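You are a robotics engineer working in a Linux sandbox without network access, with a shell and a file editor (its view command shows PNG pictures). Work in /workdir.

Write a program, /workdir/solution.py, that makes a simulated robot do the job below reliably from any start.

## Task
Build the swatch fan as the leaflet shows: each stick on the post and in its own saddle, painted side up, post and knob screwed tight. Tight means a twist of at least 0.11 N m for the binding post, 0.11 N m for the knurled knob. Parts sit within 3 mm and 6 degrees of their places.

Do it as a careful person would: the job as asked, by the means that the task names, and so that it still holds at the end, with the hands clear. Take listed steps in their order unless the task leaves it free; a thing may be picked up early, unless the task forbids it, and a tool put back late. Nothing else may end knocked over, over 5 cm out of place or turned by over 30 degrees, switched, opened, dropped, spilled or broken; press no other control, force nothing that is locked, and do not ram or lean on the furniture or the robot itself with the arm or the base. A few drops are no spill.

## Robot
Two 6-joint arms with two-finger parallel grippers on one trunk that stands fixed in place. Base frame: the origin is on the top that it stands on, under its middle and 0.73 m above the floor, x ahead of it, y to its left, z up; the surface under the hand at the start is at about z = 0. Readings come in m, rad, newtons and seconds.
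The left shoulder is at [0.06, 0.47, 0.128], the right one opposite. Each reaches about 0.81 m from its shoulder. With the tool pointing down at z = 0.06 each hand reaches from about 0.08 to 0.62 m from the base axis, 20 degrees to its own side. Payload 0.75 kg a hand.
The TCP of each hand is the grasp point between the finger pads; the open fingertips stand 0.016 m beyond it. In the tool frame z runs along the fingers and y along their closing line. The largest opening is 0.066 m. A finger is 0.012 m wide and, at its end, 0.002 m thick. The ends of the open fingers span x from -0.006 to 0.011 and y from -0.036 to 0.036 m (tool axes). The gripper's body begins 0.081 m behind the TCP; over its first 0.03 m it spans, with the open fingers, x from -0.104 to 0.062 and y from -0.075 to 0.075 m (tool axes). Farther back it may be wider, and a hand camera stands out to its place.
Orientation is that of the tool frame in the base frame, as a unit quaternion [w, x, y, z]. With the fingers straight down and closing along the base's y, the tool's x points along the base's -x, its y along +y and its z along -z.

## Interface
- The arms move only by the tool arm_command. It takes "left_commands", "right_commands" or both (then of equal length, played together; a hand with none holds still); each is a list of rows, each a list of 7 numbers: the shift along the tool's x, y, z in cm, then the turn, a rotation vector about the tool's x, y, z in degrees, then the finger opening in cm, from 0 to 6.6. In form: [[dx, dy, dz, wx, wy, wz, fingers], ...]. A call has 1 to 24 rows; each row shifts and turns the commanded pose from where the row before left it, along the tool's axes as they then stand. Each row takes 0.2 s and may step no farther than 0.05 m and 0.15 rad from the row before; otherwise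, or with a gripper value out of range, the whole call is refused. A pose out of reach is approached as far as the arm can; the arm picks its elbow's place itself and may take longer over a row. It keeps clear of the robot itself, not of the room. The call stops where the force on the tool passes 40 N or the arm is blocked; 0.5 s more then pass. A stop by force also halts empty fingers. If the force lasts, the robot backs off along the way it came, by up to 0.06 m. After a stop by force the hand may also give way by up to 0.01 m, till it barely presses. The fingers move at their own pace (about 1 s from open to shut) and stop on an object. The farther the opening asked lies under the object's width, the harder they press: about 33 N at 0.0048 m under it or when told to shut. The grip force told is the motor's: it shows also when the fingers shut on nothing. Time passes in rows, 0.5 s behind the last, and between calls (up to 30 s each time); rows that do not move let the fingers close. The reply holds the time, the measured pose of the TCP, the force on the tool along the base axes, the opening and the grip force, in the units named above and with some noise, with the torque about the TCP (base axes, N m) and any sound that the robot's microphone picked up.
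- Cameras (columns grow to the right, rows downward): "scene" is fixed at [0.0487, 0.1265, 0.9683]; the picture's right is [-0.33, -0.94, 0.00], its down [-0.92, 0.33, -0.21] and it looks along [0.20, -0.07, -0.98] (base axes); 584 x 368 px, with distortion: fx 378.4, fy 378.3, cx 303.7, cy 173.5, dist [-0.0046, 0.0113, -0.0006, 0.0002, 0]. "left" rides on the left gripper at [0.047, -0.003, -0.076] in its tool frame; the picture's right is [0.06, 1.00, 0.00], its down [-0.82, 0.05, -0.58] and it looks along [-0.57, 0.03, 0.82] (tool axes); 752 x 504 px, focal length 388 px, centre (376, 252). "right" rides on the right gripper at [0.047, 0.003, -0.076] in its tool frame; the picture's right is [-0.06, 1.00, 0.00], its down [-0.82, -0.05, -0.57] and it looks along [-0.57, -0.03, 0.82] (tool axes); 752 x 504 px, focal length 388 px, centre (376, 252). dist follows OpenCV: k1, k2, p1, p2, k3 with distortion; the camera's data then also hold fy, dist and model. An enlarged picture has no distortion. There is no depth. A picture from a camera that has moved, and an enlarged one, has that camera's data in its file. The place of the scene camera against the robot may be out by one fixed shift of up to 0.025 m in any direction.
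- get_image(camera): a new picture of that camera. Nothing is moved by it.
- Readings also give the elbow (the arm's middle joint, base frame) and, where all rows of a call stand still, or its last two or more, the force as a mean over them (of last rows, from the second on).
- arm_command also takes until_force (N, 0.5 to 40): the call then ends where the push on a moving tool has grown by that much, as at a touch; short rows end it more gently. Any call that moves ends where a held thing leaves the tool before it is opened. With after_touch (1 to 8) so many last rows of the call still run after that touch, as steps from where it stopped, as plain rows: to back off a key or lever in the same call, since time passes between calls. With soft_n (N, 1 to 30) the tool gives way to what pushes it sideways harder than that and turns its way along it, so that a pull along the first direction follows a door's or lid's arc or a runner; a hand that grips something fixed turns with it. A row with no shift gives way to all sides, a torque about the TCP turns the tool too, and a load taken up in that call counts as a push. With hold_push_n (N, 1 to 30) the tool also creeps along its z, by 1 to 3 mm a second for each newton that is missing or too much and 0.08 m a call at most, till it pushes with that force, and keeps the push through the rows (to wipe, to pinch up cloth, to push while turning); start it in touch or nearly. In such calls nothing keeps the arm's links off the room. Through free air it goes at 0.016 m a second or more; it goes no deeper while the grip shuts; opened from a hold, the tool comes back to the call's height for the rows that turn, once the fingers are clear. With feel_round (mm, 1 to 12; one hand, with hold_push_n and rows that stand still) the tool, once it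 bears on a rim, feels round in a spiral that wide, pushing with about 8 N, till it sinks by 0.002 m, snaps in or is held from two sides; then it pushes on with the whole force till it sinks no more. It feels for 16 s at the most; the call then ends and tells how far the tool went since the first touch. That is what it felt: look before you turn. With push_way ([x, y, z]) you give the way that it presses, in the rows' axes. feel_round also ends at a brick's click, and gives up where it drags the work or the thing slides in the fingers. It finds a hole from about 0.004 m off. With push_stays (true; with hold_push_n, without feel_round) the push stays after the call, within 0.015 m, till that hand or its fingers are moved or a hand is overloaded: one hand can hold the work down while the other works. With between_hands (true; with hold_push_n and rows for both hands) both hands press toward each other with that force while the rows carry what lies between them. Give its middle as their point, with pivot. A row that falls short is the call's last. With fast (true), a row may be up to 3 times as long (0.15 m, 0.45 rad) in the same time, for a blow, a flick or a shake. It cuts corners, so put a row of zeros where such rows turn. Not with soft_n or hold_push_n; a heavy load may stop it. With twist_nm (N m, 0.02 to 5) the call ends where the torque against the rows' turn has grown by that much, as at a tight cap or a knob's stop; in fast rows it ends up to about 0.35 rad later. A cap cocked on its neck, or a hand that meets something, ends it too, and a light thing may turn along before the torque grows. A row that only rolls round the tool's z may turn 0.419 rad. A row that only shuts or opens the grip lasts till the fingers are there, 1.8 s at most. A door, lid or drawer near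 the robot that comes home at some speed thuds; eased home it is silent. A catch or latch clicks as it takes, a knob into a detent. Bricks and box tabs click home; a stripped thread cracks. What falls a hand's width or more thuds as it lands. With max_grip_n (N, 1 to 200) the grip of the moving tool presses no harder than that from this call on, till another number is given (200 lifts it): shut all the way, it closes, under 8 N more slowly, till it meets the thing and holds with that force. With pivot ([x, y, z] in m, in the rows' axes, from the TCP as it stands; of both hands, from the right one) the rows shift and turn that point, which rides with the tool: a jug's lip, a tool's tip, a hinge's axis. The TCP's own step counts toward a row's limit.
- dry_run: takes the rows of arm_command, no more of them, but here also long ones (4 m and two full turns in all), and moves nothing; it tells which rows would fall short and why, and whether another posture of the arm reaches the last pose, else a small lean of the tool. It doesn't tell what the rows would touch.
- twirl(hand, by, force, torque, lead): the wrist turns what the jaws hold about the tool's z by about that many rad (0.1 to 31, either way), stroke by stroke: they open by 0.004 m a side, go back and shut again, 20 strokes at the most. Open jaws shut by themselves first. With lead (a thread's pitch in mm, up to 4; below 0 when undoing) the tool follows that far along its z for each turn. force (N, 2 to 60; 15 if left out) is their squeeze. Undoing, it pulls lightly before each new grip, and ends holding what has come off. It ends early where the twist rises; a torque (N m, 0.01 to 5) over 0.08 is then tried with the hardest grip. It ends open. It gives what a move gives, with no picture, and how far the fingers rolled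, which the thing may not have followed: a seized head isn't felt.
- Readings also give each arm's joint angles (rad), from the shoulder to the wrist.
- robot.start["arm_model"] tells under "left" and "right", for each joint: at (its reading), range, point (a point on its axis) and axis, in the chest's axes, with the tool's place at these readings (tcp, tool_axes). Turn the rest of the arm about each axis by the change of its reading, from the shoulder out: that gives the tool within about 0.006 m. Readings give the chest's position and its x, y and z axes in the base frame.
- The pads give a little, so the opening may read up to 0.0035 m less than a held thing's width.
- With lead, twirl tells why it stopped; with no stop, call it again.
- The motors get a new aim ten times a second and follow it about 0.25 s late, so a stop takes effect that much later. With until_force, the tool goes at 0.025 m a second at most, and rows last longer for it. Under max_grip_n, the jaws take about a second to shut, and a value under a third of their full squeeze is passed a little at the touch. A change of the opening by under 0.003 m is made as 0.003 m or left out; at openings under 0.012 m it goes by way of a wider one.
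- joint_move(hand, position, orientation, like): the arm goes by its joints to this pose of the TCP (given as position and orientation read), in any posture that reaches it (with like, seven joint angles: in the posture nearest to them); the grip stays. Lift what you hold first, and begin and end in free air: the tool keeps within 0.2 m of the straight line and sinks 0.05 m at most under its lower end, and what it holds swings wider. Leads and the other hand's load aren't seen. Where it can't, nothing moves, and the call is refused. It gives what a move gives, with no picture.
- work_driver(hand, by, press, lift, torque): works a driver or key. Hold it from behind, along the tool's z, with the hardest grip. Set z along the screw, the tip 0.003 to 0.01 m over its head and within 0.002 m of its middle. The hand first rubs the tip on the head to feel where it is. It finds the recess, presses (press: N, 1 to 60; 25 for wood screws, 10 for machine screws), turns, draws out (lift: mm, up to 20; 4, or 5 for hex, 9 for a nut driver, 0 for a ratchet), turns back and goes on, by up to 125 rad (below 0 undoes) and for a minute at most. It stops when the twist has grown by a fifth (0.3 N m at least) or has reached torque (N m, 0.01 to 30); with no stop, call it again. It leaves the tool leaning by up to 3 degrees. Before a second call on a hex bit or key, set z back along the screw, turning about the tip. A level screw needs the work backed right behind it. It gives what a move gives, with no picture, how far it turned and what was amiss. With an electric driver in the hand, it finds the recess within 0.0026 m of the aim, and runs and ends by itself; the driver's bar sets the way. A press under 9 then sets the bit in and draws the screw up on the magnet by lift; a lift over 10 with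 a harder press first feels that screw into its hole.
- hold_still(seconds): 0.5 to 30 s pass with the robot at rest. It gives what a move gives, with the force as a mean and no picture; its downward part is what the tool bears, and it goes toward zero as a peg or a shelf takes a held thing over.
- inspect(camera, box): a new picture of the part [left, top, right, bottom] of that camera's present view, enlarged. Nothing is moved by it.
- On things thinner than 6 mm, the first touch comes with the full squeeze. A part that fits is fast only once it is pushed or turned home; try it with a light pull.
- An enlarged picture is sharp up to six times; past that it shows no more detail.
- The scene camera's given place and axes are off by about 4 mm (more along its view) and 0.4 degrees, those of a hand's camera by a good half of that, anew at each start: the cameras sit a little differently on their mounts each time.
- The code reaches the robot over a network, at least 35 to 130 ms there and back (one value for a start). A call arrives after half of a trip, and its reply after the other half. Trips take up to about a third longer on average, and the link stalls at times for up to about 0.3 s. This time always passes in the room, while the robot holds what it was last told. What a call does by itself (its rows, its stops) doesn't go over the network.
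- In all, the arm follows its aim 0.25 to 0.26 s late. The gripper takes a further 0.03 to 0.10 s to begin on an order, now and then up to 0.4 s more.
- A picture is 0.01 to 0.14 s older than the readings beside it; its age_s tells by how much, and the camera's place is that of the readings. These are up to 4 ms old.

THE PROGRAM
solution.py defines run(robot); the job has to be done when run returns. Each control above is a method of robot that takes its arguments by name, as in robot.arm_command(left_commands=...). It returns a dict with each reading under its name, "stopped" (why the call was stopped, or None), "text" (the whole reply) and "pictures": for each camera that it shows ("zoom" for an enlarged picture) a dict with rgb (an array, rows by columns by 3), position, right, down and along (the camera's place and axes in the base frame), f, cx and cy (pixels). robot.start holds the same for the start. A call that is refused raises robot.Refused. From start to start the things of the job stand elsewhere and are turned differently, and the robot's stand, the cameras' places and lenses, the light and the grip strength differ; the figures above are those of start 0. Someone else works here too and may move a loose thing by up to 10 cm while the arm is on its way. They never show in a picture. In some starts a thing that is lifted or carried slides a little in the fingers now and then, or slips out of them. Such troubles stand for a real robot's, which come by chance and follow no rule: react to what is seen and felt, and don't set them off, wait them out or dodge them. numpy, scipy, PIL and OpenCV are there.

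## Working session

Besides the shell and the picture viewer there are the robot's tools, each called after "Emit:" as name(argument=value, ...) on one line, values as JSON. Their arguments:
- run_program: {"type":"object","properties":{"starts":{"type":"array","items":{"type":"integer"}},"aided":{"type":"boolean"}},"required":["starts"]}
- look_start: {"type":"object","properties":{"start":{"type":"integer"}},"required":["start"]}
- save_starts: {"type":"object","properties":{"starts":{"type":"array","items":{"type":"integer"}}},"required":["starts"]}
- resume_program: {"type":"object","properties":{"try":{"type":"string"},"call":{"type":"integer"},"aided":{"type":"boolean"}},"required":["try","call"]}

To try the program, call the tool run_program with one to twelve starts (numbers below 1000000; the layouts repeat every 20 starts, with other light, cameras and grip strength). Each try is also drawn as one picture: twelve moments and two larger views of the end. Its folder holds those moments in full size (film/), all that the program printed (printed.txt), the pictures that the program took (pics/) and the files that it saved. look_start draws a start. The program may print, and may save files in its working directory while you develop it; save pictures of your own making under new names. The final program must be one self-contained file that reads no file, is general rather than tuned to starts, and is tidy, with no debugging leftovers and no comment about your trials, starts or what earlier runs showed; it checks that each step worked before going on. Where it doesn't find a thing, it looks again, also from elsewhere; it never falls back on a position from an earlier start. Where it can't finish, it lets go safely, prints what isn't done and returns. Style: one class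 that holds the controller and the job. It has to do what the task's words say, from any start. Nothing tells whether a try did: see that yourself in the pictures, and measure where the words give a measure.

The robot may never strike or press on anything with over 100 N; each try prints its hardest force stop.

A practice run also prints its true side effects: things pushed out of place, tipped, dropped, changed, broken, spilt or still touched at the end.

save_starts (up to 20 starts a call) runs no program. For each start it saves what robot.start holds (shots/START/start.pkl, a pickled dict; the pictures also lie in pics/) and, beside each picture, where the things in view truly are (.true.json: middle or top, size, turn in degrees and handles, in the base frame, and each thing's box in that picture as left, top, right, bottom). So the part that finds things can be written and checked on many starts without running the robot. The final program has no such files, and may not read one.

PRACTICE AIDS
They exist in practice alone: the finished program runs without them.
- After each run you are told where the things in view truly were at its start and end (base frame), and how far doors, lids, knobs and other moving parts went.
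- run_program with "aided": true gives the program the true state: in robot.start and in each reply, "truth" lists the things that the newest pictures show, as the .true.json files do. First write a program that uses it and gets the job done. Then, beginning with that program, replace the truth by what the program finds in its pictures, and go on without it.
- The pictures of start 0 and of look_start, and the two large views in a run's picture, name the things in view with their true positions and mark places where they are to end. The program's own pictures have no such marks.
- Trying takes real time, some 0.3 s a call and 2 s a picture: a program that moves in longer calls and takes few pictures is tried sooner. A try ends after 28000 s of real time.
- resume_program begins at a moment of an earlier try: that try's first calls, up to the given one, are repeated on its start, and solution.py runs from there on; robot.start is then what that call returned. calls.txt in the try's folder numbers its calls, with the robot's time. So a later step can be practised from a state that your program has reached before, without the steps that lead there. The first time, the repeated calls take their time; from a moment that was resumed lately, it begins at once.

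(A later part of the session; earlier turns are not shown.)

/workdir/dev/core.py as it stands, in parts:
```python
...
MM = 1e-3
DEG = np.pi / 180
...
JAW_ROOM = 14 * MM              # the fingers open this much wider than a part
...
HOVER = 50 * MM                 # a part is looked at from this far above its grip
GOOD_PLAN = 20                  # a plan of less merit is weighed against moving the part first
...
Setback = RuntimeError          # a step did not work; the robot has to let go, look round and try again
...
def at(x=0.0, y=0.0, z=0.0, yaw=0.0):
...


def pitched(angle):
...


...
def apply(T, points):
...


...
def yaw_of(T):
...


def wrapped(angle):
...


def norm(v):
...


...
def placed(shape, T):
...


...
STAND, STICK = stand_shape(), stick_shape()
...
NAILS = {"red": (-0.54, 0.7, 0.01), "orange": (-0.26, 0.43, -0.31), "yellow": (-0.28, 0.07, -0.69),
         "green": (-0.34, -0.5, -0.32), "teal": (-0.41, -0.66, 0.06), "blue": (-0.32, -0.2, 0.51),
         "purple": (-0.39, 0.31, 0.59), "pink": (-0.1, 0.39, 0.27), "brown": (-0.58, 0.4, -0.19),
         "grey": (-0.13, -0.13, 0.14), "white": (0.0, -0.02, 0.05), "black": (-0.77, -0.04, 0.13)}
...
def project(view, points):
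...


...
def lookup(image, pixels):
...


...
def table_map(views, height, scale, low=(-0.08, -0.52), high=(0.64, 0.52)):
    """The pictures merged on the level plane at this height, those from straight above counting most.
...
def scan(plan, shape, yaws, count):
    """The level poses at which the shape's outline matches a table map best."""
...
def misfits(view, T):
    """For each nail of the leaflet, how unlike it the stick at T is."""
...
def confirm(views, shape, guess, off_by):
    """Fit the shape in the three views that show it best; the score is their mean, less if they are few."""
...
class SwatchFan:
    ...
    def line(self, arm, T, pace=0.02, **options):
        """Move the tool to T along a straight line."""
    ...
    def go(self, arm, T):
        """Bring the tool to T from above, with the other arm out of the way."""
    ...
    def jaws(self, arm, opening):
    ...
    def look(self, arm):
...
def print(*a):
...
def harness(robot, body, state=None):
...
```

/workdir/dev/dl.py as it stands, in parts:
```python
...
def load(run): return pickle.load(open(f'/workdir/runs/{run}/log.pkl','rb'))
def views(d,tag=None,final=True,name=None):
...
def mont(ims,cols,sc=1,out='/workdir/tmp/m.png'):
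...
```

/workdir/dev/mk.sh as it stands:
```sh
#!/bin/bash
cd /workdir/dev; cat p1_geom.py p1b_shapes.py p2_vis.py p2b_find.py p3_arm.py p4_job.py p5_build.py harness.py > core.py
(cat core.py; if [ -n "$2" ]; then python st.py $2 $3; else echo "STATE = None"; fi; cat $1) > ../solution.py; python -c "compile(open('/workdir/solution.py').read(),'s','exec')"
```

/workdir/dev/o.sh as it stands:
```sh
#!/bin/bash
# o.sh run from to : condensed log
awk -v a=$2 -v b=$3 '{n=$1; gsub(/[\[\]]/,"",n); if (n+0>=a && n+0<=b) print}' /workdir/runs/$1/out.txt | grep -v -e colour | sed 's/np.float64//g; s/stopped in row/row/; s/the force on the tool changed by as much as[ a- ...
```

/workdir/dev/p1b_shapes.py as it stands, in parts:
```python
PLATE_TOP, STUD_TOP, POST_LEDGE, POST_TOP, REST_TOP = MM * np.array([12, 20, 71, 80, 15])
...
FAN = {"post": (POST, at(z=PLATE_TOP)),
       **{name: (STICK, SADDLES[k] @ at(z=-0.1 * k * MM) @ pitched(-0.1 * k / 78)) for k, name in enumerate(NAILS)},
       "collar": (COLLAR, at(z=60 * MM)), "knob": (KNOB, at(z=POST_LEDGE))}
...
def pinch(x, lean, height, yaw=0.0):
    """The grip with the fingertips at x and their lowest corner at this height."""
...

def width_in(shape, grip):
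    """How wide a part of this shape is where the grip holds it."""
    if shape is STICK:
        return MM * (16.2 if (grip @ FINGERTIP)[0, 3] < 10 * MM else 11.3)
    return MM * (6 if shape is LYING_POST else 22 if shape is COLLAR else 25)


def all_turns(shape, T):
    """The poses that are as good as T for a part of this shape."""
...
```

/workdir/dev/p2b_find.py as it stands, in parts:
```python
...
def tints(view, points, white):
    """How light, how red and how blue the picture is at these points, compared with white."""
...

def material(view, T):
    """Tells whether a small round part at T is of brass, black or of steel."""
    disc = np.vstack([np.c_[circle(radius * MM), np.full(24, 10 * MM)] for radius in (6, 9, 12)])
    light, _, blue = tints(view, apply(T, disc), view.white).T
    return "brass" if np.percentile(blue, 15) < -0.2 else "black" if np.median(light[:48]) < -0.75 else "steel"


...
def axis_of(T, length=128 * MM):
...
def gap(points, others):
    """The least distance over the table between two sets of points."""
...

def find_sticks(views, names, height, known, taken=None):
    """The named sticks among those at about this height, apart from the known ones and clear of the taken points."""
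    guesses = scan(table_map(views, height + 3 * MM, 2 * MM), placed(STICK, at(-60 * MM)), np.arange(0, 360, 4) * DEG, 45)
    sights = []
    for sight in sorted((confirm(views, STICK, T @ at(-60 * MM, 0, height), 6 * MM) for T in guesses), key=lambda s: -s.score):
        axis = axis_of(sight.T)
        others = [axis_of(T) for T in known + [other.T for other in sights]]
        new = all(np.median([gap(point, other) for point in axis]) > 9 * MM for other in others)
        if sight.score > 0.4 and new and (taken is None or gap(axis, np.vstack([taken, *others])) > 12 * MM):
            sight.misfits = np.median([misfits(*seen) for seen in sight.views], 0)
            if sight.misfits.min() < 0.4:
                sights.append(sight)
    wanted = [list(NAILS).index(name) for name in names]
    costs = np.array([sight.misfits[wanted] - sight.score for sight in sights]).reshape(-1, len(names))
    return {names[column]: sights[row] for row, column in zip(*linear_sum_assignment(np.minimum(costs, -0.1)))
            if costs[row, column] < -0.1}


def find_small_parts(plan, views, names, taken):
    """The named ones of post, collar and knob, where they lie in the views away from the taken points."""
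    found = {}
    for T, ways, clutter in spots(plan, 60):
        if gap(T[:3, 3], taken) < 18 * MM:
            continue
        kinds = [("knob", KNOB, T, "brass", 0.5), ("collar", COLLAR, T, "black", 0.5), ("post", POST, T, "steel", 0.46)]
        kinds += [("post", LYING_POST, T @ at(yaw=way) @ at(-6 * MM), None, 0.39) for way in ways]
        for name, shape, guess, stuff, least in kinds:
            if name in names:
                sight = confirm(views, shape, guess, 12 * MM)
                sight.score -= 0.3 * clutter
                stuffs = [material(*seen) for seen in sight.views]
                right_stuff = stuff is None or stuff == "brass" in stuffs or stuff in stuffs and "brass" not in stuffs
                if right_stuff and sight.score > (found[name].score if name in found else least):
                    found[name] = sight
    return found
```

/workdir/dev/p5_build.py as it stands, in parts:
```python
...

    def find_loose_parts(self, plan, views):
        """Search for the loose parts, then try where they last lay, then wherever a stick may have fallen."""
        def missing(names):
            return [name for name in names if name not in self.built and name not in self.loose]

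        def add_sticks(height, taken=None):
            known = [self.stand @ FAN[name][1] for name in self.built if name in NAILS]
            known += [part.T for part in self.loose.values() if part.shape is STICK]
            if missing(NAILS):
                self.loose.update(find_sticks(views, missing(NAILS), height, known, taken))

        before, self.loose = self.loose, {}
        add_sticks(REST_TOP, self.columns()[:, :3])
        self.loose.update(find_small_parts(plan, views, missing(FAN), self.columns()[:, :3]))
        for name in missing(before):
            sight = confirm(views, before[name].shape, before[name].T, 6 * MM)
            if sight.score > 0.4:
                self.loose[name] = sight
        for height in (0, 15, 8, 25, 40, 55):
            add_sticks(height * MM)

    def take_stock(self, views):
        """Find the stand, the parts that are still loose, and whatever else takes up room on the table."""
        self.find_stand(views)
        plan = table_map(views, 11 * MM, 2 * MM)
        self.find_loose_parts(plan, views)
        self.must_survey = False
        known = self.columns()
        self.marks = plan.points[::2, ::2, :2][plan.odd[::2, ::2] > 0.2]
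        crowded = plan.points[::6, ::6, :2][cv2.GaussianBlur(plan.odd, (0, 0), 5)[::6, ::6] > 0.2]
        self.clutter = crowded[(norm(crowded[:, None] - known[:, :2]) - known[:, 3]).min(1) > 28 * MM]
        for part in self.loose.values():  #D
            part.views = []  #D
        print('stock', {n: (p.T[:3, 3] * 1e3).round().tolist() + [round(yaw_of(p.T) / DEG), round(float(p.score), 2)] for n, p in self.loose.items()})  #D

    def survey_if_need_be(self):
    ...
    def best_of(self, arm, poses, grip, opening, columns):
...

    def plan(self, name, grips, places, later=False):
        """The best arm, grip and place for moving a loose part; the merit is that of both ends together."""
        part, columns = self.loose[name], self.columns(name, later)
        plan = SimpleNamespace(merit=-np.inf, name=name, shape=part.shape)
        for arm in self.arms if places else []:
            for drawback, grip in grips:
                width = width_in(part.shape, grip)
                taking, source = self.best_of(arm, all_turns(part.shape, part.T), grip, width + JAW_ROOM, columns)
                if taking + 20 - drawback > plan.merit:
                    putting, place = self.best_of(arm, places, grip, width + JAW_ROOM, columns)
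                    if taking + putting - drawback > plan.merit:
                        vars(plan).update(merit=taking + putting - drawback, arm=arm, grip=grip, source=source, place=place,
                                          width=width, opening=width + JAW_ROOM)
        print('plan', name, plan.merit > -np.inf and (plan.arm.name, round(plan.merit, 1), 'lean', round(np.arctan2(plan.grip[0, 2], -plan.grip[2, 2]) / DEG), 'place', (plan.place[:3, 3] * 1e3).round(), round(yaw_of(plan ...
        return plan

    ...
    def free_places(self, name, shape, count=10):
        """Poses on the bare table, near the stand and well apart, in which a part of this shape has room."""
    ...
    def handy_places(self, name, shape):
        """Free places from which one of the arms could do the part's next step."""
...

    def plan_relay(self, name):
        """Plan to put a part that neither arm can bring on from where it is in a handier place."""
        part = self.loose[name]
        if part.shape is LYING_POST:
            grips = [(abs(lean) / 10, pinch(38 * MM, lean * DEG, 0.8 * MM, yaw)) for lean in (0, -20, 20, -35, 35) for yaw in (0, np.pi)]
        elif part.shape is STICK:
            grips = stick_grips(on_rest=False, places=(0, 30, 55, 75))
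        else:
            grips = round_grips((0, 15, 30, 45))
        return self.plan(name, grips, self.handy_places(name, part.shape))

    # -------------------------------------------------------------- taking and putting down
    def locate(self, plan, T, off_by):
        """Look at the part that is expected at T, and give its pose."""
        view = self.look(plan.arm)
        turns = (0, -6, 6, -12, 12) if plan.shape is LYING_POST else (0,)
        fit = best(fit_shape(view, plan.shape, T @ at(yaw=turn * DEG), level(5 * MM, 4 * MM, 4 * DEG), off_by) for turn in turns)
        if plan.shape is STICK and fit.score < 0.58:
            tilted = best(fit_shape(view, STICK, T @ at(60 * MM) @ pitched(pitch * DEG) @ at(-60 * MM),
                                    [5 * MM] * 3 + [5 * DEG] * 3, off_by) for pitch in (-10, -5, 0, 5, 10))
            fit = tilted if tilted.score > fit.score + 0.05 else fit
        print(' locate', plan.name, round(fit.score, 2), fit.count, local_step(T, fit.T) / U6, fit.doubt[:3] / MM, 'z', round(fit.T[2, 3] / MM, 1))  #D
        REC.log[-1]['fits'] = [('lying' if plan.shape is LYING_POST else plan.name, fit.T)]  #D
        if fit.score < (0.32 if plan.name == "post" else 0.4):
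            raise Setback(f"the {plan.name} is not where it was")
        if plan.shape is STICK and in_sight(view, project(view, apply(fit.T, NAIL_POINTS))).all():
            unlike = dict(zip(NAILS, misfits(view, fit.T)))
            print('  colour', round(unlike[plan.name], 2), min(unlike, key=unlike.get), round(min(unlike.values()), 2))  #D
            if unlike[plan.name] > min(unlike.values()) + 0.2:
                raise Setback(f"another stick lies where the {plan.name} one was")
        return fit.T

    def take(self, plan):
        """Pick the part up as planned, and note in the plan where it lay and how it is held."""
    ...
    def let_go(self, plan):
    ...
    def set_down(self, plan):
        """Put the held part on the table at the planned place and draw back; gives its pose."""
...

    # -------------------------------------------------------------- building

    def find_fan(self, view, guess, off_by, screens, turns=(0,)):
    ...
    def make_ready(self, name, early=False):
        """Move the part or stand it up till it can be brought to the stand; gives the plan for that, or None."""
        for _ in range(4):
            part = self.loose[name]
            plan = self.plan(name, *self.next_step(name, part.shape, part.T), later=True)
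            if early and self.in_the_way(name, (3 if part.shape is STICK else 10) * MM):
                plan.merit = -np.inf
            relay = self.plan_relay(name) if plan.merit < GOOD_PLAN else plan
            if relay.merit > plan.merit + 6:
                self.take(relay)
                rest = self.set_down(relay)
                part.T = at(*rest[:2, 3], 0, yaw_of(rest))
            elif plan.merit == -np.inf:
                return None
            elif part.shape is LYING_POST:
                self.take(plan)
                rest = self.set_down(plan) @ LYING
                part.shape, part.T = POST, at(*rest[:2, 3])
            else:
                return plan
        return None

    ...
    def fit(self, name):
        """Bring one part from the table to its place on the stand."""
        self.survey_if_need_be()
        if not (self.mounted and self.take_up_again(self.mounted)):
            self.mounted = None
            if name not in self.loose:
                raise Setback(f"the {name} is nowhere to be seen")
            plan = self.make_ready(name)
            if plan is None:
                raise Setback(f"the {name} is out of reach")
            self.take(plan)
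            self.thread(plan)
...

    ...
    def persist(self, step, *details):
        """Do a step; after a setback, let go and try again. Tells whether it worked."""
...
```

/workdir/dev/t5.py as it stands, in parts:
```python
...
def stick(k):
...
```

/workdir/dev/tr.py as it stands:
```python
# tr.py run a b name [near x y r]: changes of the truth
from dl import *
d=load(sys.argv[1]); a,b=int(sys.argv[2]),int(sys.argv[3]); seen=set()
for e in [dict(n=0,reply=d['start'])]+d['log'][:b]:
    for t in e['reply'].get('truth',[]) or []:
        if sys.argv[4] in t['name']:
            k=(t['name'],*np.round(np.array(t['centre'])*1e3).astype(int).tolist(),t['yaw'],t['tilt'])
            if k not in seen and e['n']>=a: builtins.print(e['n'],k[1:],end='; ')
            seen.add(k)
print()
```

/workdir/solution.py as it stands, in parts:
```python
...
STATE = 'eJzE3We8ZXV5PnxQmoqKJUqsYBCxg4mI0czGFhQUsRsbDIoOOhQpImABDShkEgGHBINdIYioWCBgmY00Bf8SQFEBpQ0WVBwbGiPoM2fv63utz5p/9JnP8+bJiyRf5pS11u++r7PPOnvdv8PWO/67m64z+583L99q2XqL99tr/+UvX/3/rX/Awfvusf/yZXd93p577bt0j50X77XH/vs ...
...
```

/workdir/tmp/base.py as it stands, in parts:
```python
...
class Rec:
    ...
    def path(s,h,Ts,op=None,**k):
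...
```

```bash
cd /workdir/dev; python - <<'E'
from dl import *
d=load('034_start106'); ims=[]
for v in views(d):
    if v.n in (6,8,9,17,25,26): im=v.rgb.copy(); cv2.putText(im,str(v.n),(4,22),0,.7,(255,0,0),2); ims.append(cv2.resize(im,(640,429)))
mont(ims,3)
E
```

```text
(no output)
```

View /workdir/tmp/m.png

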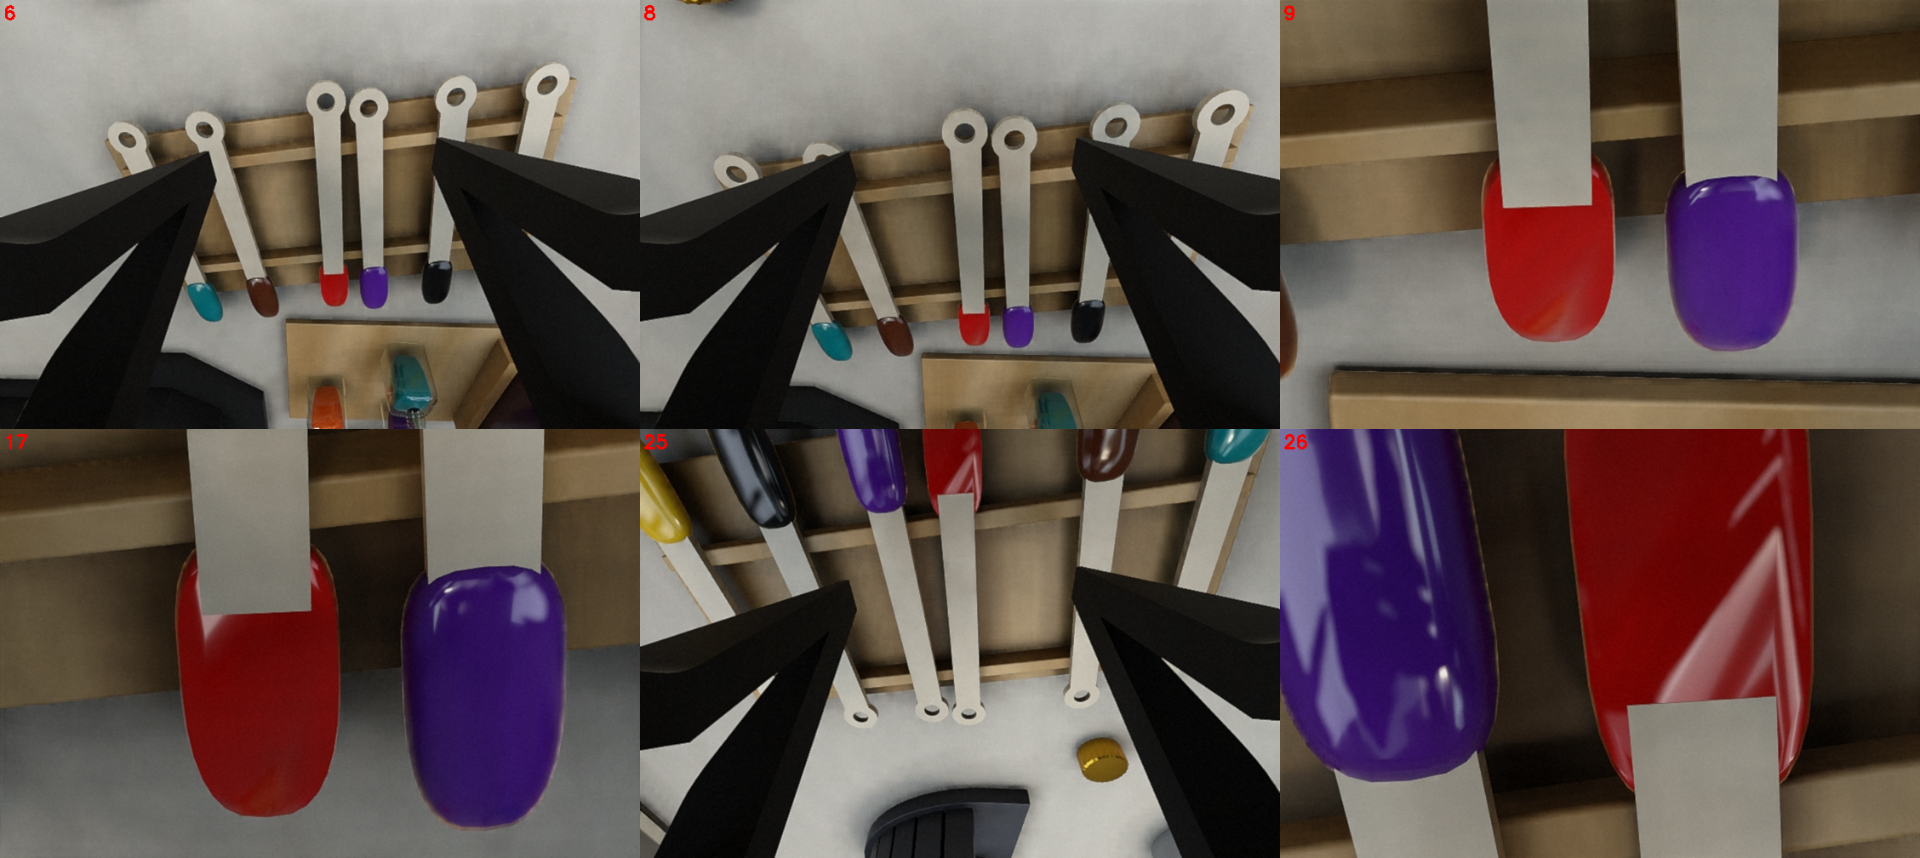

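```bash
cd /workdir/dev; cat > t41.py <<'E'
# t41.py: stick candidates in all re-surveys, labelled by the truth
from dl import *
import glob,os,re
from multiprocessing import Pool
def surveys(run):
    return [int(re.match(r'\[(\d+)\]',l).group(1)) for l in open(f'/workdir/runs/{run}/out.txt') if '] stock ' in l]
def survey_views(d,n,first):
    V=[v for v in views(d) if v.n<=n and v.hand[2,3]>0.25 and (first or v.n>n-45)]
    return V
def truth_in(d,a,b,name='swatch stick'):
    T={}
    for e in d['log'][a:b]:
        for t in e['reply'].get('truth',[]) or []:
            if t['name']==name: T[tuple(np.round(t['centre'],3))]=t
    return list(T.values())
def work(a):
    run,n,first=a; d=load(run); V=survey_views(d,n,first); T=truth_in(d,V[0].n-2,n); out=[]
    C=np.array([t['centre'] for t in T])
    for h in (15,0,8,25,40,55):
        g=scan(table_map(V,(h+3)*MM,2*MM),placed(STICK,at(-60*MM)),np.arange(0,360,4)*DEG,45)
        for G in g:
            s=confirm(V,STICK,G@at(-60*MM,0,h*MM),6*MM)
            if s.score>0.3:
                mid=apply(s.T,(0.06,0,0.003)); k=norm(C[:,:2]-mid[:2]).argmin()
                out.append(dict(run=run,n=n,h=h,score=s.score,nv=len(s.views),mis=np.median([misfits(*x) for x in s.views],0),T=s.T,dist=norm(C[k,:2]-mid[:2]),dz=mid[2]-C[k,2],dyaw=wrapped(yaw_of(s.T)-T[k]['yaw']*DEG)/DEG,k=k,tz=C[k,2],nt=len(T),
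                  spread=max(norm(apply(x[1],(0.06,0,0))-mid+(0,0,.003)) for x in s.views)))
    return out
if __name__=='__main__':
    jobs=[]
    for p in sorted(glob.glob('/workdir/runs/03[23]_*')):
        run=os.path.basename(p); S=surveys(run)
        jobs+=[(run,n,i==0) for i,n in enumerate(S) if 0<i<3 or (i==0 and run[-1] in '02')]
    with Pool(2) as P: R=sum(P.map(work,jobs,1),[])
    pickle.dump(R,open('cand.pkl','wb')); builtins.print(len(jobs),len(R))
E
time python t41.py
```

```text
15 2391
real	2m30.953s
user	4m38.527s
sys	0m3.185s
```

```bash
cd /workdir/dev; python - <<'E'
from dl import *
R=pickle.load(open('cand.pkl','rb'))
import collections
true=[r for r in R if r['dist']<0.015 and abs(r['dyaw'])<8]
false=[r for r in R if not(r['dist']<0.015 and abs(r['dyaw'])<8)]
best={}
for r in true:
    k=(r['run'],r['n'],r['k'])
    if k not in best or r['score']>best[k]['score']: best[k]=r
B=list(best.values()); sc=np.array([r['score'] for r in B])
builtins.print('true best',len(B),np.percentile(sc,[0,2,5,10,50,90]).round(2),'dz',np.percentile([r['dz']*1e3 for r in B],[0,5,50,95,100]).round(1))
for r in sorted(B,key=lambda r:r['score'])[:12]: builtins.print('  T',r['run'],r['n'],'h',r['h'],round(r['score'],2),r['nv'],'tz',r['tz'],'dz',round(r['dz']*1e3),'mis',r['mis'].min().round(2),'spread',round(r['spread']*1e3,1))
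# wrong heights
for h in (0,8,15,25,40,55):
    x=[r['score'] for r in true if r['h']==h and r['tz']>0.016 and r['tz']<0.02]; y=[r['score'] for r in true if r['h']==h and r['tz']<0.006]
    builtins.print(h,'rack',len(x),np.percentile(x,[5,50,95]).round(2) if x else '', 'table',np.round(y,2))
for r in sorted(false,key=lambda r:-r['score']+(r['mis'].min()>0.4))[:25]: builtins.print('  F',r['run'],r['n'],'h',r['h'],round(r['score'],2),r['nv'],(r['T'][:3,3]*1e3).round(),'d',round(r['dist']*1e3),round(r['dyaw']),'mis',r['mis'].min().round(2),list(NAILS)[r['mis'].argmin()],'spread',round(r['spread']*1e3,1))
cnt=collections.Counter((r['run'],r['n']) for r in B); nt={(r['run'],r['n']):r['nt'] for r in R}
builtins.print([(k[0][4:],k[1],cnt[k],nt[k]) for k in nt])
E
```

```text
true best 165 [0.4  0.43 0.48 0.54 0.67 0.68] dz [-15.1  -5.8   0.1   2.9  24.8]
  T 032_start16 739 h 55 0.4 3 tz 0.033 dz 25 mis 0.18 spread 2.6
  T 033_start117 728 h 40 0.42 3 tz 0.039 dz 4 mis 0.03 spread 4.8
  T 033_start117 728 h 40 0.42 3 tz 0.03 dz 13 mis 0.04 spread 2.2
  T 032_start16 739 h 40 0.43 2 tz 0.039 dz 4 mis 0.04 spread 2.6
  T 033_start102 654 h 40 0.44 3 tz 0.045 dz -2 mis 0.06 spread 4.5
  T 032_start16 739 h 40 0.45 2 tz 0.042 dz 1 mis 0.18 spread 1.9
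  T 032_start16 739 h 55 0.45 3 tz 0.051 dz 8 mis 0.06 spread 2.7
  T 032_start16 739 h 55 0.47 1 tz 0.061 dz -4 mis 0.26 spread 0.0
  T 033_start117 728 h 55 0.48 3 tz 0.048 dz 10 mis 0.05 spread 3.7
  T 033_start117 728 h 25 0.48 3 tz 0.033 dz -4 mis 0.06 spread 4.3
  T 033_start117 728 h 40 0.48 3 tz 0.042 dz 1 mis 0.14 spread 2.4
  T 032_start16 739 h 40 0.48 3 tz 0.045 dz -2 mis 0.07 spread 4.2
0 rack 134 [0.55 0.62 0.65] table [0.59 0.56 0.67 0.66]
8 rack 136 [0.6  0.65 0.67] table [0.57 0.54 0.64 0.65]
15 rack 136 [0.6  0.67 0.69] table []
25 rack 136 [0.56 0.63 0.64] table []
40 rack 132 [0.44 0.51 0.57] table []
55 rack 76 [0.34 0.4  0.45] table []
  F 032_start5 406 h 15 0.56 3 [ 225. -289.   15.] d 19 -179 mis 0.06 white spread 2.1
  F 033_start112 78 h 15 0.56 3 [ 262. -274.   15.] d 25 179 mis 0.06 white spread 0.9
  F 032_start5 406 h 0 0.56 3 [ 326. -255.    0.] d 21 -179 mis 0.07 white spread 3.8
  F 033_start106 277 h 15 0.56 3 [ 176. -268.   15.] d 22 180 mis 0.04 white spread 2.0
  F 033_start102 299 h 0 0.56 3 [ 150. -313.    0.] d 24 -180 mis 0.06 white spread 2.9
  F 032_start5 406 h 15 0.56 3 [ 325. -254.   15.] d 22 -179 mis 0.06 white spread 2.4
  F 033_start102 299 h 8 0.56 3 [ 151. -312.    8.] d 25 -180 mis 0.06 white spread 2.8
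  F 032_start16 739 h 0 0.56 3 [379. 252.   0.] d 150 94 mis 0.23 white spread 2.3
  F 033_start106 315 h 15 0.55 3 [ 176. -268.   15.] d 22 180 mis 0.04 white spread 1.2
  F 032_start16 739 h 8 0.55 3 [378. 252.   8.] d 148 95 mis 0.24 white spread 1.0
  F 033_start102 79 h 8 0.55 3 [ 151. -312.    8.] d 24 179 mis 0.07 white spread 1.9
  F 033_start112 78 h 8 0.55 3 [ 157. -282.    8.] d 24 179 mis 0.06 white spread 2.0
  F 033_start102 299 h 15 0.55 3 [ 152. -315.   15.] d 21 -180 mis 0.07 white spread 1.4
  F 033_start106 277 h 15 0.55 3 [ 279. -248.   15.] d 24 180 mis 0.06 white spread 1.6
  F 033_start106 315 h 15 0.55 3 [ 279. -249.   15.] d 24 180 mis 0.06 white spread 1.2
  F 032_start4 154 h 15 0.55 3 [ 188. -247.   15.] d 22 179 mis 0.07 white spread 1.5
  F 033_start100 79 h 15 0.55 3 [ 193. -220.   15.] d 22 -180 mis 0.05 white spread 1.9
  F 032_start5 406 h 8 0.55 3 [ 191. -301.    8.] d 19 -179 mis 0.06 white spread 3.0
  F 033_start100 79 h 8 0.55 3 [ 193. -220.    8.] d 22 -180 mis 0.05 white spread 1.5
  F 032_start10 244 h 15 0.55 3 [ 233. -286.   15.] d 26 -180 mis 0.06 white spread 1.1
  F 033_start106 315 h 8 0.55 3 [ 279. -249.    8.] d 23 180 mis 0.06 white spread 2.2
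  F 033_start102 79 h 8 0.55 3 [ 114. -312.    8.] d 24 180 mis 0.07 white spread 2.0
  F 033_start102 299 h 8 0.55 3 [ 113. -313.    8.] d 24 180 mis 0.07 white spread 1.8
  F 033_start106 277 h 8 0.55 3 [ 176. -268.    8.] d 22 180 mis 0.05 white spread 1.9
  F 033_start100 79 h 15 0.55 3 [ 330. -182.   15.] d 24 -179 mis 0.07 white spread 2.3
[('start10', 79, 12, 12), ('start10', 244, 12, 12), ('start10', 320, 12, 12), ('start16', 739, 7, 12), ('start18', 447, 12, 12), ('start4', 154, 12, 12), ('start5', 406, 11, 12), ('start100', 79, 12, 12), ('start102', 79, 12, 12), ('start102', 299, 12, 12), ('start102', 654, 5, 12), ('start106', 277, 12, 12), ('start106', 315, 12, 12), ('start112', 78, 12, 12), ('start117', 728, 10, 12)]
```

```bash
cd /workdir/dev; python - <<'E'
s=open('p2b_find.py').read()
a=s.index('def find_sticks'); b=s.index('def find_small_parts')
s=s[:a]+'''def find_sticks(views, names, known):
    """The named sticks among those on their rests, on the table or on the fan, apart from the known ones."""
    guesses = [T @ at(-60 * MM, 0, height) for height in (REST_TOP, 0, 35 * MM)
               for T in scan(table_map(views, height + 3 * MM, 2 * MM), placed(STICK, at(-60 * MM)),
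                             np.arange(0, 360, 4) * DEG, 45)]
    sights = []
    for sight in sorted((confirm(views, STICK, T, 6 * MM) for T in guesses), key=lambda sight: -sight.score):
        others = [axis_of(T) for T in known + [other.T for other in sights]]
        if sight.score > 0.5 and all(np.median([gap(point, other) for point in axis_of(sight.T)]) > 9 * MM for other in others):
            sight.misfits = np.median([misfits(*seen) for seen in sight.views], 0)
            if sight.misfits.min() < 0.4:
                sights.append(sight)
    wanted = [list(NAILS).index(name) for name in names]
    costs = np.array([sight.misfits[wanted] - sight.score for sight in sights]).reshape(len(sights), len(names))
    return {names[column]: sights[row] for row, column in zip(*linear_sum_assignment(np.minimum(costs, -0.1)))
            if costs[row, column] < -0.1}


'''+s[b:]
s=s.replace('''def material(view, T):''','''def face_down(view, T):
    """Whether the stick at T lies painted side down, so that its shaft is seen to reach over the nail."""
    def tints_between(first, last):
        patch = [(x, y, 3) for x in np.linspace(first, last, 8) for y in range(-3, 4)]
        return tints(view, apply(T, MM * np.array(patch)), view.white)

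    shaft = np.median(tints_between(82, 87), 0)
    overlap, nail = (np.median(norm(tints_between(*span) - shaft)) for span in ((92, 96), (100, 106)))
    print('  face', round(overlap, 3), round(nail, 3))  #D
    return overlap < 0.4 * nail


def material(view, T):''')
open('p2b_find.py','w').write(s)

s=open('p1b_shapes.py').read()
s=s.replace('''def width_in(shape, grip):''','''# The tool's way, in a stick's frame, that swings the ring up, stands the nail on the table and lays the stick over.
TURN_OVER = [at(x * MM, 0, z * MM) @ pitched(turn * DEG) @ pinch(3.3 * MM, -35 * DEG, 0.2 * MM, np.pi)
             for x, z, turn in ((0, 0, 0), (5, 90, 30), (15, 135, 70), (33, 135, 105),
                                (33, 123, 105), (64, 109, 105), (98, 81, 85), (125, 26, 65))]
# Poses from which the camera sees all of a stick.
STICK_VIEWS = [(lean / 5, pinch((64 - 30 * np.cos(yaw)) * MM, lean * DEG, HOVER, yaw))
               for yaw in np.arange(4) * np.pi / 2 for lean in (0, 20)]


def width_in(shape, grip):''')
open('p1b_shapes.py','w').write(s)

s=open('p5_build.py').read()
a=s.index('    def find_loose_parts'); b=s.index('    def take_stock')
s=s[:a]+'''    def find_loose_parts(self, plan, views):
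        """Search for the loose parts; any that is not found may still be where it last lay."""
        names, before = [name for name in FAN if name not in self.built], self.loose
        fitted = [self.stand @ FAN[name][1] for name in self.built if name in NAILS]
        self.loose = find_sticks(views, [name for name in names if name in NAILS], fitted)
        self.loose.update(find_small_parts(plan, views, names, self.columns()[:, :3]))
        for name in before.keys() - self.loose.keys():
            sight = confirm(views, before[name].shape, before[name].T, 6 * MM)
            if sight.score > 0.4:
                self.loose[name] = sight

'''+s[b:]
s=s.replace('''    def plan(self, name, grips, places, later=False):
        """The best arm, grip and place for moving a loose part; the merit is that of both ends together."""
        part, columns = self.loose[name], self.columns(name, later)
''','''    def plan(self, name, grips, places, later=False, squeeze=0.0):
        """The best arm, grip and place for moving a loose part; the merit is that of both ends together.

        With squeeze the fingers open less and may push that far against what lies beside the part."""
        part, columns = self.loose[name], self.columns(name, later)
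        columns[columns[:, 2] < 0.03, 3] -= squeeze
        spare = max(JAW_ROOM - 3 * squeeze, 4 * MM)
''')
s=s.replace("self.best_of(arm, all_turns(part.shape, part.T), grip, width + JAW_ROOM, columns)","self.best_of(arm, all_turns(part.shape, part.T), grip, width + spare, columns)")
s=s.replace("putting, place = self.best_of(arm, places, grip, width + JAW_ROOM, columns)","putting, place = self.best_of(arm, places, grip, width + spare, columns)")
s=s.replace("width=width, opening=width + JAW_ROOM)","width=width, opening=width + spare)")
s=s.replace('''    def plan_relay(self, name):
        """Plan to put a part that neither arm can bring on from where it is in a handier place."""
''','''    def plan_relay(self, name, places, must):
        """Plan to put a part down in one of these places; if it must be, squeeze the fingers in to take it."""
''')
s=s.replace('''        return self.plan(name, grips, self.handy_places(name, part.shape))
''','''        for squeeze in (0, 1.5, 3, 6):
            plan = self.plan(name, grips, places, squeeze=squeeze * MM)
            if plan.merit > -np.inf or not must:
                break
        return plan
''')
s=s.replace('''        view = self.look(plan.arm)
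        turns = (0, -6, 6, -12, 12)''','''        view = plan.view = self.look(plan.arm)
        turns = (0, -6, 6, -12, 12)''')
s=s.replace('''    # -------------------------------------------------------------- building
''','''    def relay(self, plan):
        """Move a loose part to another place on the table."""
        if plan.merit == -np.inf:
            raise Setback(f"the {plan.name} is out of reach")
        self.take(plan)
        rest = self.set_down(plan)
        self.loose[plan.name].T = at(*rest[:2, 3], 0, yaw_of(rest))

    def lies_face_down(self, name):
        """Look at a stick from close above; tells whether its painted side is down."""
        part = self.loose[name]
        plan = self.plan(name, STICK_VIEWS, [part.T])
        if plan.merit == -np.inf:
            raise Setback(f"the {name} is out of reach")
        self.go(plan.arm, part.T @ plan.grip)
        part.T = self.locate(plan, part.T, 12 * MM)
        return face_down(plan.view, part.T)

    def turn_over(self, name):
        """Move a stick to a free place, stand it on its nail there, and lay it down on its other side."""
        part, columns = self.loose[name], self.columns(name)

        def merit(arm, T):
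            return min(self.merit(arm, T @ TURN_OVER[k], 30 * MM, columns) for k in (0, 3, 5, 7))

        places = self.free_places(name, STICK)
        merits = [max(merit(arm, T) for arm in self.arms) for T in places]
        self.relay(self.plan_relay(name, [T for T, m in zip(places, merits) if m > max(merits) - 8], True))
        arm = max(self.arms, key=lambda arm: merit(arm, part.T))
        print('turn', arm.name, round(merit(arm, part.T), 1), np.sort(merits)[-6:])  #D
        plan = SimpleNamespace(name=name, shape=STICK, arm=arm, grip=TURN_OVER[0], source=part.T, opening=30 * MM,
                               width=width_in(STICK, TURN_OVER[0]))
        self.take(plan)
        for tool in TURN_OVER[1:4]:
            self.line(arm, plan.source @ tool)
        self.carried = None
        for tool in TURN_OVER[4:]:
            self.line(arm, plan.source @ tool, pace=0.006)
        self.let_go(plan)
        part.T = at(*apply(plan.source, (128 * MM, 0, 0))[:2], 0, yaw_of(plan.source) + np.pi)

    # -------------------------------------------------------------- building
''')
s=s.replace('''            relay = self.plan_relay(name) if plan.merit < GOOD_PLAN else plan
            if relay.merit > plan.merit + 6:
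                self.take(relay)
                rest = self.set_down(relay)
                part.T = at(*rest[:2, 3], 0, yaw_of(rest))
''','''            relay = plan
            if plan.merit < GOOD_PLAN:
                relay = self.plan_relay(name, self.handy_places(name, part.shape), plan.merit == -np.inf and not early)
            if relay.merit > plan.merit + 6:
                self.relay(relay)
''')
s=s.replace('''            plan = self.make_ready(name)
            if plan is None:''','''            if name in NAILS and self.lies_face_down(name):
                self.turn_over(name)
                if self.lies_face_down(name):
                    raise Setback(f"the {name} still lies painted side down")
            plan = self.make_ready(name)
            if plan is None:''')
open('p5_build.py','w').write(s)
E
cat > e14.py <<'E'
def body(job, rec):
    job.jaws(job.arms[0], job.arms[0].jaws)
    job.must_survey = False
    job.persist(job.fit, 'red')
    def flip(name):
        job.survey_if_need_be()
        print('BEFORE', name, job.lies_face_down(name))
        job.turn_over(name)
        print('AFTER', name, job.lies_face_down(name))
    for name in ('white', 'white', 'grey', 'grey'):
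        rec.tag = name
        job.persist(flip, name)
def run(robot): harness(robot, body, STATE)
E
./mk.sh e14.py 033_start106 red_fail1
```

```text
call 277
```

Emit:
resume_program(try="033_start106", call=277, aided=true)

```text
start 106: the program ran to its end; ended at 3784 s after 1692 calls; force stops 0; side effects: none; picture: runs/035_start106/film.png
truly, at the start (base frame, m): swatch stick middle [0.201, -0.225, 0.018], turned -79.0 degrees; swatch stick middle [0.211, 0.254, 0.018], turned 90.0 degrees; swatch stick middle [0.305, -0.207, 0.018], turned -79.0 degrees; swatch stick middle [0.106, 0.253, 0.018], turned 90.0 degrees; swatch stick middle [0.13, -0.237, 0.018], turned -81.0 degrees; swatch stick middle [0.245, 0.255, 0.018], turned 91.0 degrees; swatch stick middle [0.234, -0.219, 0.018], turned -81.0 degrees; swatch stick middle [0.14, 0.253, 0.018], turned 91.0 degrees; swatch stick middle [0.166, -0.231, 0.018], turned -80.0 degrees; swatch stick middle [0.279, 0.255, 0.018], turned 92.0 degrees; swatch stick middle [0.174, 0.254, 0.018], turned 92.0 degrees; swatch stick middle [0.269, -0.213, 0.018], turned -80.0 degrees; spacer collar middle [0.334, -0.004, 0.005], turned 18.0 degrees; binding post middle [0.354, 0.344, 0.009], turned -67.0 degrees; knurled knob middle [0.126, -0.11, 0.007], turned -10.0 degrees; leaflet middle [0.533, -0.075, 0.133], turned -85.0 degrees
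truly, at the end (base frame, m): swatch stick middle [0.21, 0.076, 0.027], turned 75.0 degrees; swatch stick middle [0.211, 0.254, 0.018], turned 90.0 degrees; swatch stick middle [0.305, -0.207, 0.018], turned -80.0 degrees; swatch stick middle [0.106, 0.253, 0.018], turned 90.0 degrees; swatch stick middle [0.13, -0.237, 0.018], turned -82.0 degrees; swatch stick middle [0.245, 0.255, 0.018], turned 91.0 degrees; swatch stick middle [0.234, -0.219, 0.018], turned -82.0 degrees; swatch stick middle [0.14, 0.253, 0.018], turned 91.0 degrees; swatch stick middle [0.166, -0.231, 0.018], turned -81.0 degrees; swatch stick middle [0.471, 0.058, 0.004], turned -58.0 degrees; swatch stick middle [0.641, 0.156, 0.003], turned -38.0 degrees; swatch stick middle [0.269, -0.213, 0.018], turned -81.0 degrees; spacer collar middle [0.074, 0.118, 0.005], turned 8.0 degrees; binding post middle [0.194, 0.018, 0.046], turned -46.0 degrees; knurled knob middle [0.126, -0.11, 0.007], turned -10.0 degrees; open polish bottle middle [0.275, -0.353, 0.033], turned -96.0 degrees
built 2 ['red', 'orange', 'yellow', 'green', 'teal', 'blue', 'purple', 'pink', 'brown', 'grey', 'white', 'black'] ['[57] row 9 (left hand): the held thing left the tool; the co', '[169] the white is not between the fingers', '[227] row 1 (left hand): the held thing left the tool; the c', '[317] row 9 (left hand): the held thing left the tool; the c', "[356] 'white'", "[396] 'white'", "[434] 'white'", "[472] 'white'", "[512] 'white'", "[550] 'white'", "[590] 'white'", "[630] 'white'", "[670] 'white'", '[771] the grey is not where it was', '[823] the grey is not where it was', '[923] row 9 (left hand): the held thing left the tool; the c', '[991] row 3 (left hand): the held thing left the tool; the c', '[1090] row 9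 (left hand): the held thing left the tool; the ', '[1185] row 7 (left hand): the held thing left the tool; the ', '[1285] row 10 (right hand): the held thing left the tool; th', '[1383] row 8 (left hand): the held thing left the tool; the ', '[1445] the grey is not between the fingers', '[1547] row 9 (left hand): the held thing left the tool; the ', '[1647] row 10 (left hand): the held thing left the tool; the', "[1686] 'grey'"] calls 1692 cpu 326
```

```bash
cd /workdir/dev; ./o.sh 035_start106 1 330 140 | grep -v -e stock -e " fan " -e sight -e "stop: row [0-9]* (.*force" -e "locate" -e "False$" -e SOUND| cut -c1-140; python tr.py 035_start106 1 60 stick;  python tr.py 035_start106 150 170 stick; python tr.py 035_start106 215 230 stick; python tr.py 035_start106 300 320 stick; python tr.py 035_start106 1 1700 bottle
```

```text
[1] plan red ('right', (38.5), 'lean', 0, 'place', array([ 210., -157., 15.]), 6, 'from', 6)
[6] face 0.006 1.997
[6] plan red ('right', (13.7), 'lean', -24, 'place', array([377., 175., 0.]), 60, 'from', 96)
[16] gripped red 0.0097 [ 0.62 -0.4 -0.14 -0.11 0.07 -0.1 ]
[29] set down [ 0.04 -1.71 1.79 0.09 0.11 0.02]
[33] turn left 6.8 [ -inf -inf -16.48 -6.12 0.41 6.74]
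[46] table at 1.2 seen -0.6
[49] gripped red 0.0148 [-0.39 -0.97 0.16 -0.05 -0.13 0.11]
[57] stop: row 9 (left hand): the held thing left the tool; the commanded p [1.0, -6.3, 0.3] [0.1, 0.03, 0.03]
[57] Setback: row 9 (left hand): the held thing left the tool; the commanded pose is now the measured one
[96] plan red ('left', (38.4), 'lean', 0, 'place', array([344., 168., -0.]), -15, 'from', -15)
[102] face 1.757 0.834
[102] plan red ('left', (37.1), 'lean', 0, 'place', array([195., 18., 45.]), 75, 'from', 75)
[115] table at 0.4 seen 0.4
[118] gripped red 0.0148 [1.44 0.95 0.2 0.06 0.05 0.19]
[153] place red 0.7 [ 0.04 -0.31 0.18 0.08 -0.08 0.01]
[153] plan white ('left', (38.3), 'lean', 0, 'place', array([177., 195., 15.]), -88, 'from', -88)
[158] face 0.052 0.085
[158] plan white ('left', (19.9), 'lean', 24, 'place', array([359., -97., 0.]), -80, 'from', 92)
[169] gripped white 0.0 [-0.21 -0.48 -0.32 0.03 -0.17 0.15]
[169] Setback: the white is not between the fingers
[207] plan white ('left', (39.3), 'lean', 0, 'place', array([181., 196., 15.]), -71, 'from', -71)
[213] face 0.075 0.127
[213] plan white ('left', (29.5), 'lean', 0, 'place', array([344., 87., 0.]), -100, 'from', -71)
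[223] gripped white 0.0148 [-0.44 0.42 0.27 -0.06 -0.08 -0.3 ]
[227] stop: row 1 (left hand): the held thing left the tool; the commanded p [-0.5, -0.9, 0.4] [0.09, 0.04, 0.07]
[227] Setback: row 1 (left hand): the held thing left the tool; the commanded pose is now the measured one
[263] plan white ('left', (38.3), 'lean', 0, 'place', array([188., 233., 15.]), -7, 'from', -7)
[269] face 0.047 0.263
[269] BEFORE white True
[269] plan white ('left', (23.7), 'lean', 12, 'place', array([387., 205., 0.]), -120, 'from', 86)
[280] gripped white 0.0148 [-0.82 -0.17 1.03 0.06 0.06 0.11]
[290] set down [ 0.58 0.39 1.01 -0.29 -0.02 0.14]
[294] turn left 15.8 [ 7.83 13.89 14.12 16.17 18.42 18.63]
[306] table at 1.4 seen -0.5
[309] gripped white 0.0148 [ 0.25 0.96 0.75 -0.17 0.19 0.21]
[317] stop: row 9 (left hand): the held thing left the tool; the commanded p [2.5, -5.5, -0.3] [0.13, 0.03, 0.01]
[317] Setback: row 9 (left hand): the held thing left the tool; the commanded pose is now the measured one
2 (217, -220, 8, -80.0, 0); 17 (214, -219, 39, -85.0, 180); 18 (213, -219, 104, -85.0, 180); 19 (344, 123, 109, -121.0, 180); 20 (347, 122, 17, -120.0, 180); 22 (347, 120, 14, -120.0, 180); 23 (347, 121, 15, -120.0, 180); 24 (346, 120, 12, -120.0, 180); 25 (346, 120, 13, -120.0, 180); 26 (345, 119, 8, -120.0, 179); 27 (345, 119, 9, -120.0, 179); 28 (347, 122, 3, -121.0, 180); 29 (347, 121, 3, -121.0, 180); 30 (347, 121, 2, -121.0, 179); 35 (193, 252, 8, -89.0, 0); 49 (348, 120, 2, -120.0, 179); 50 (348, 121, 27, -120.0, 179); 51 (349, 124, 62, -119.0, 152); 52 (357, 140, 81, -119.0, 112); 53 (367, 157, 79, 58.0, 77); 54 (367, 158, 68, 57.0, 76); 55 (357, 141, 61, 58.0, 63); 56 (359, 224, 3, 75.0, 0); 
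169 (176, 255, 24, 89.0, 8); 
223 (160, 251, 20, 110.0, 3); 224 (161, 253, 44, 109.0, 3); 225 (182, 256, 31, 87.0, 155); 226 (195, 293, 13, 83.0, 170); 
309 (358, 151, 2, -118.0, 178); 310 (357, 151, 26, -119.0, 178); 311 (361, 152, 63, -118.0, 151); 312 (369, 171, 81, -116.0, 112); 313 (379, 188, 79, 56.0, 76); 314 (379, 188, 69, 56.0, 76); 315 (369, 171, 62, 58.0, 64); 316 (641, 156, 3, -38.0, 0); 
577 (219, -400, 33, -78.0, 0); 
```

```bash
cd /workdir/dev; grep -e face ../runs/035_start106/out.txt | tr '\n' ';'; python - <<'E'
from dl import *
import re
d=load('035_start106'); ns=[int(re.match(r'\[(\d+)',l).group(1)) for l in open('../runs/035_start106/out.txt') if ' face ' in l]; ims=[]
for v in views(d):
    if v.n in ns:
        T=v.e['fits'][0][1]; x,y=np.meshgrid(np.arange(70,135,0.25),np.arange(-12,12,0.25)); P=apply(T,MM*np.dstack([x,y,0*x+3]))
        im=lookup(v.rgb,project(v,P)); tl=[t for t in v.e['reply']['truth'] if t['name']=='swatch stick']; t=min(tl,key=lambda t:norm(t['centre']-apply(T,(0.06,0,0))))
        cv2.putText(im,f"{v.n} {v.e['tag']} {t['tilt']}",(2,12),0,.45,(255,0,0),1); ims.append(im)
mont(ims,4,1.5)
E
```

```text
[6]   face 0.006 1.997;[102]   face 1.757 0.834;[158]   face 0.052 0.085;[213]   face 0.075 0.127;[269]   face 0.047 0.263;    print('BEFORE', name, job.lies_face_down(name));  File "solution.py", line 1289, in lies_face_down;    print('BEFORE', name, job.lies_face_down(name));  File "solution.py", line 1289, in lies_face_down;    print('BEFORE', name, job.lies_face_down(name));  File "solution.py", line 1289, in lies_face_down;    print('BEFORE', name, job.lies_face_down(name));  File "solution.py", line 1289, in lies_face_down;    print('BEFORE', name, job.lies_face_down(name));  File "solution.py", line 1289, in lies_face_down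;    print('BEFORE', name, job.lies_face_down(name));  File "solution.py", line 1289, in lies_face_down;    print('BEFORE', name, job.lies_face_down(name));  File "solution.py", line 1289, in lies_face_down;    print('BEFORE', name, job.lies_face_down(name));  File "solution.py", line 1289, in lies_face_down;    print('BEFORE', name, job.lies_face_down(name));  File "solution.py", line 1289, in lies_face_down;[716]   face 0.379 0.29;[816]   face 0.008 0.389;[870]   face 0.023 0.392;[970]   face 0.213 0.307;[1037]   face 0.036 0.41;[1133]   face 0.419 0.17;[1230]   face 0.381 0.188;[1329]   face 0.287 0.171;[1428]   face 0.014 0.404;[1492]   face 0.049 0.39;[1594]   face 0.302 0.278;    print('BEFORE', name, job.lies_face_down(name));  File "solution.py", line 1289, in lies_face_down;
```

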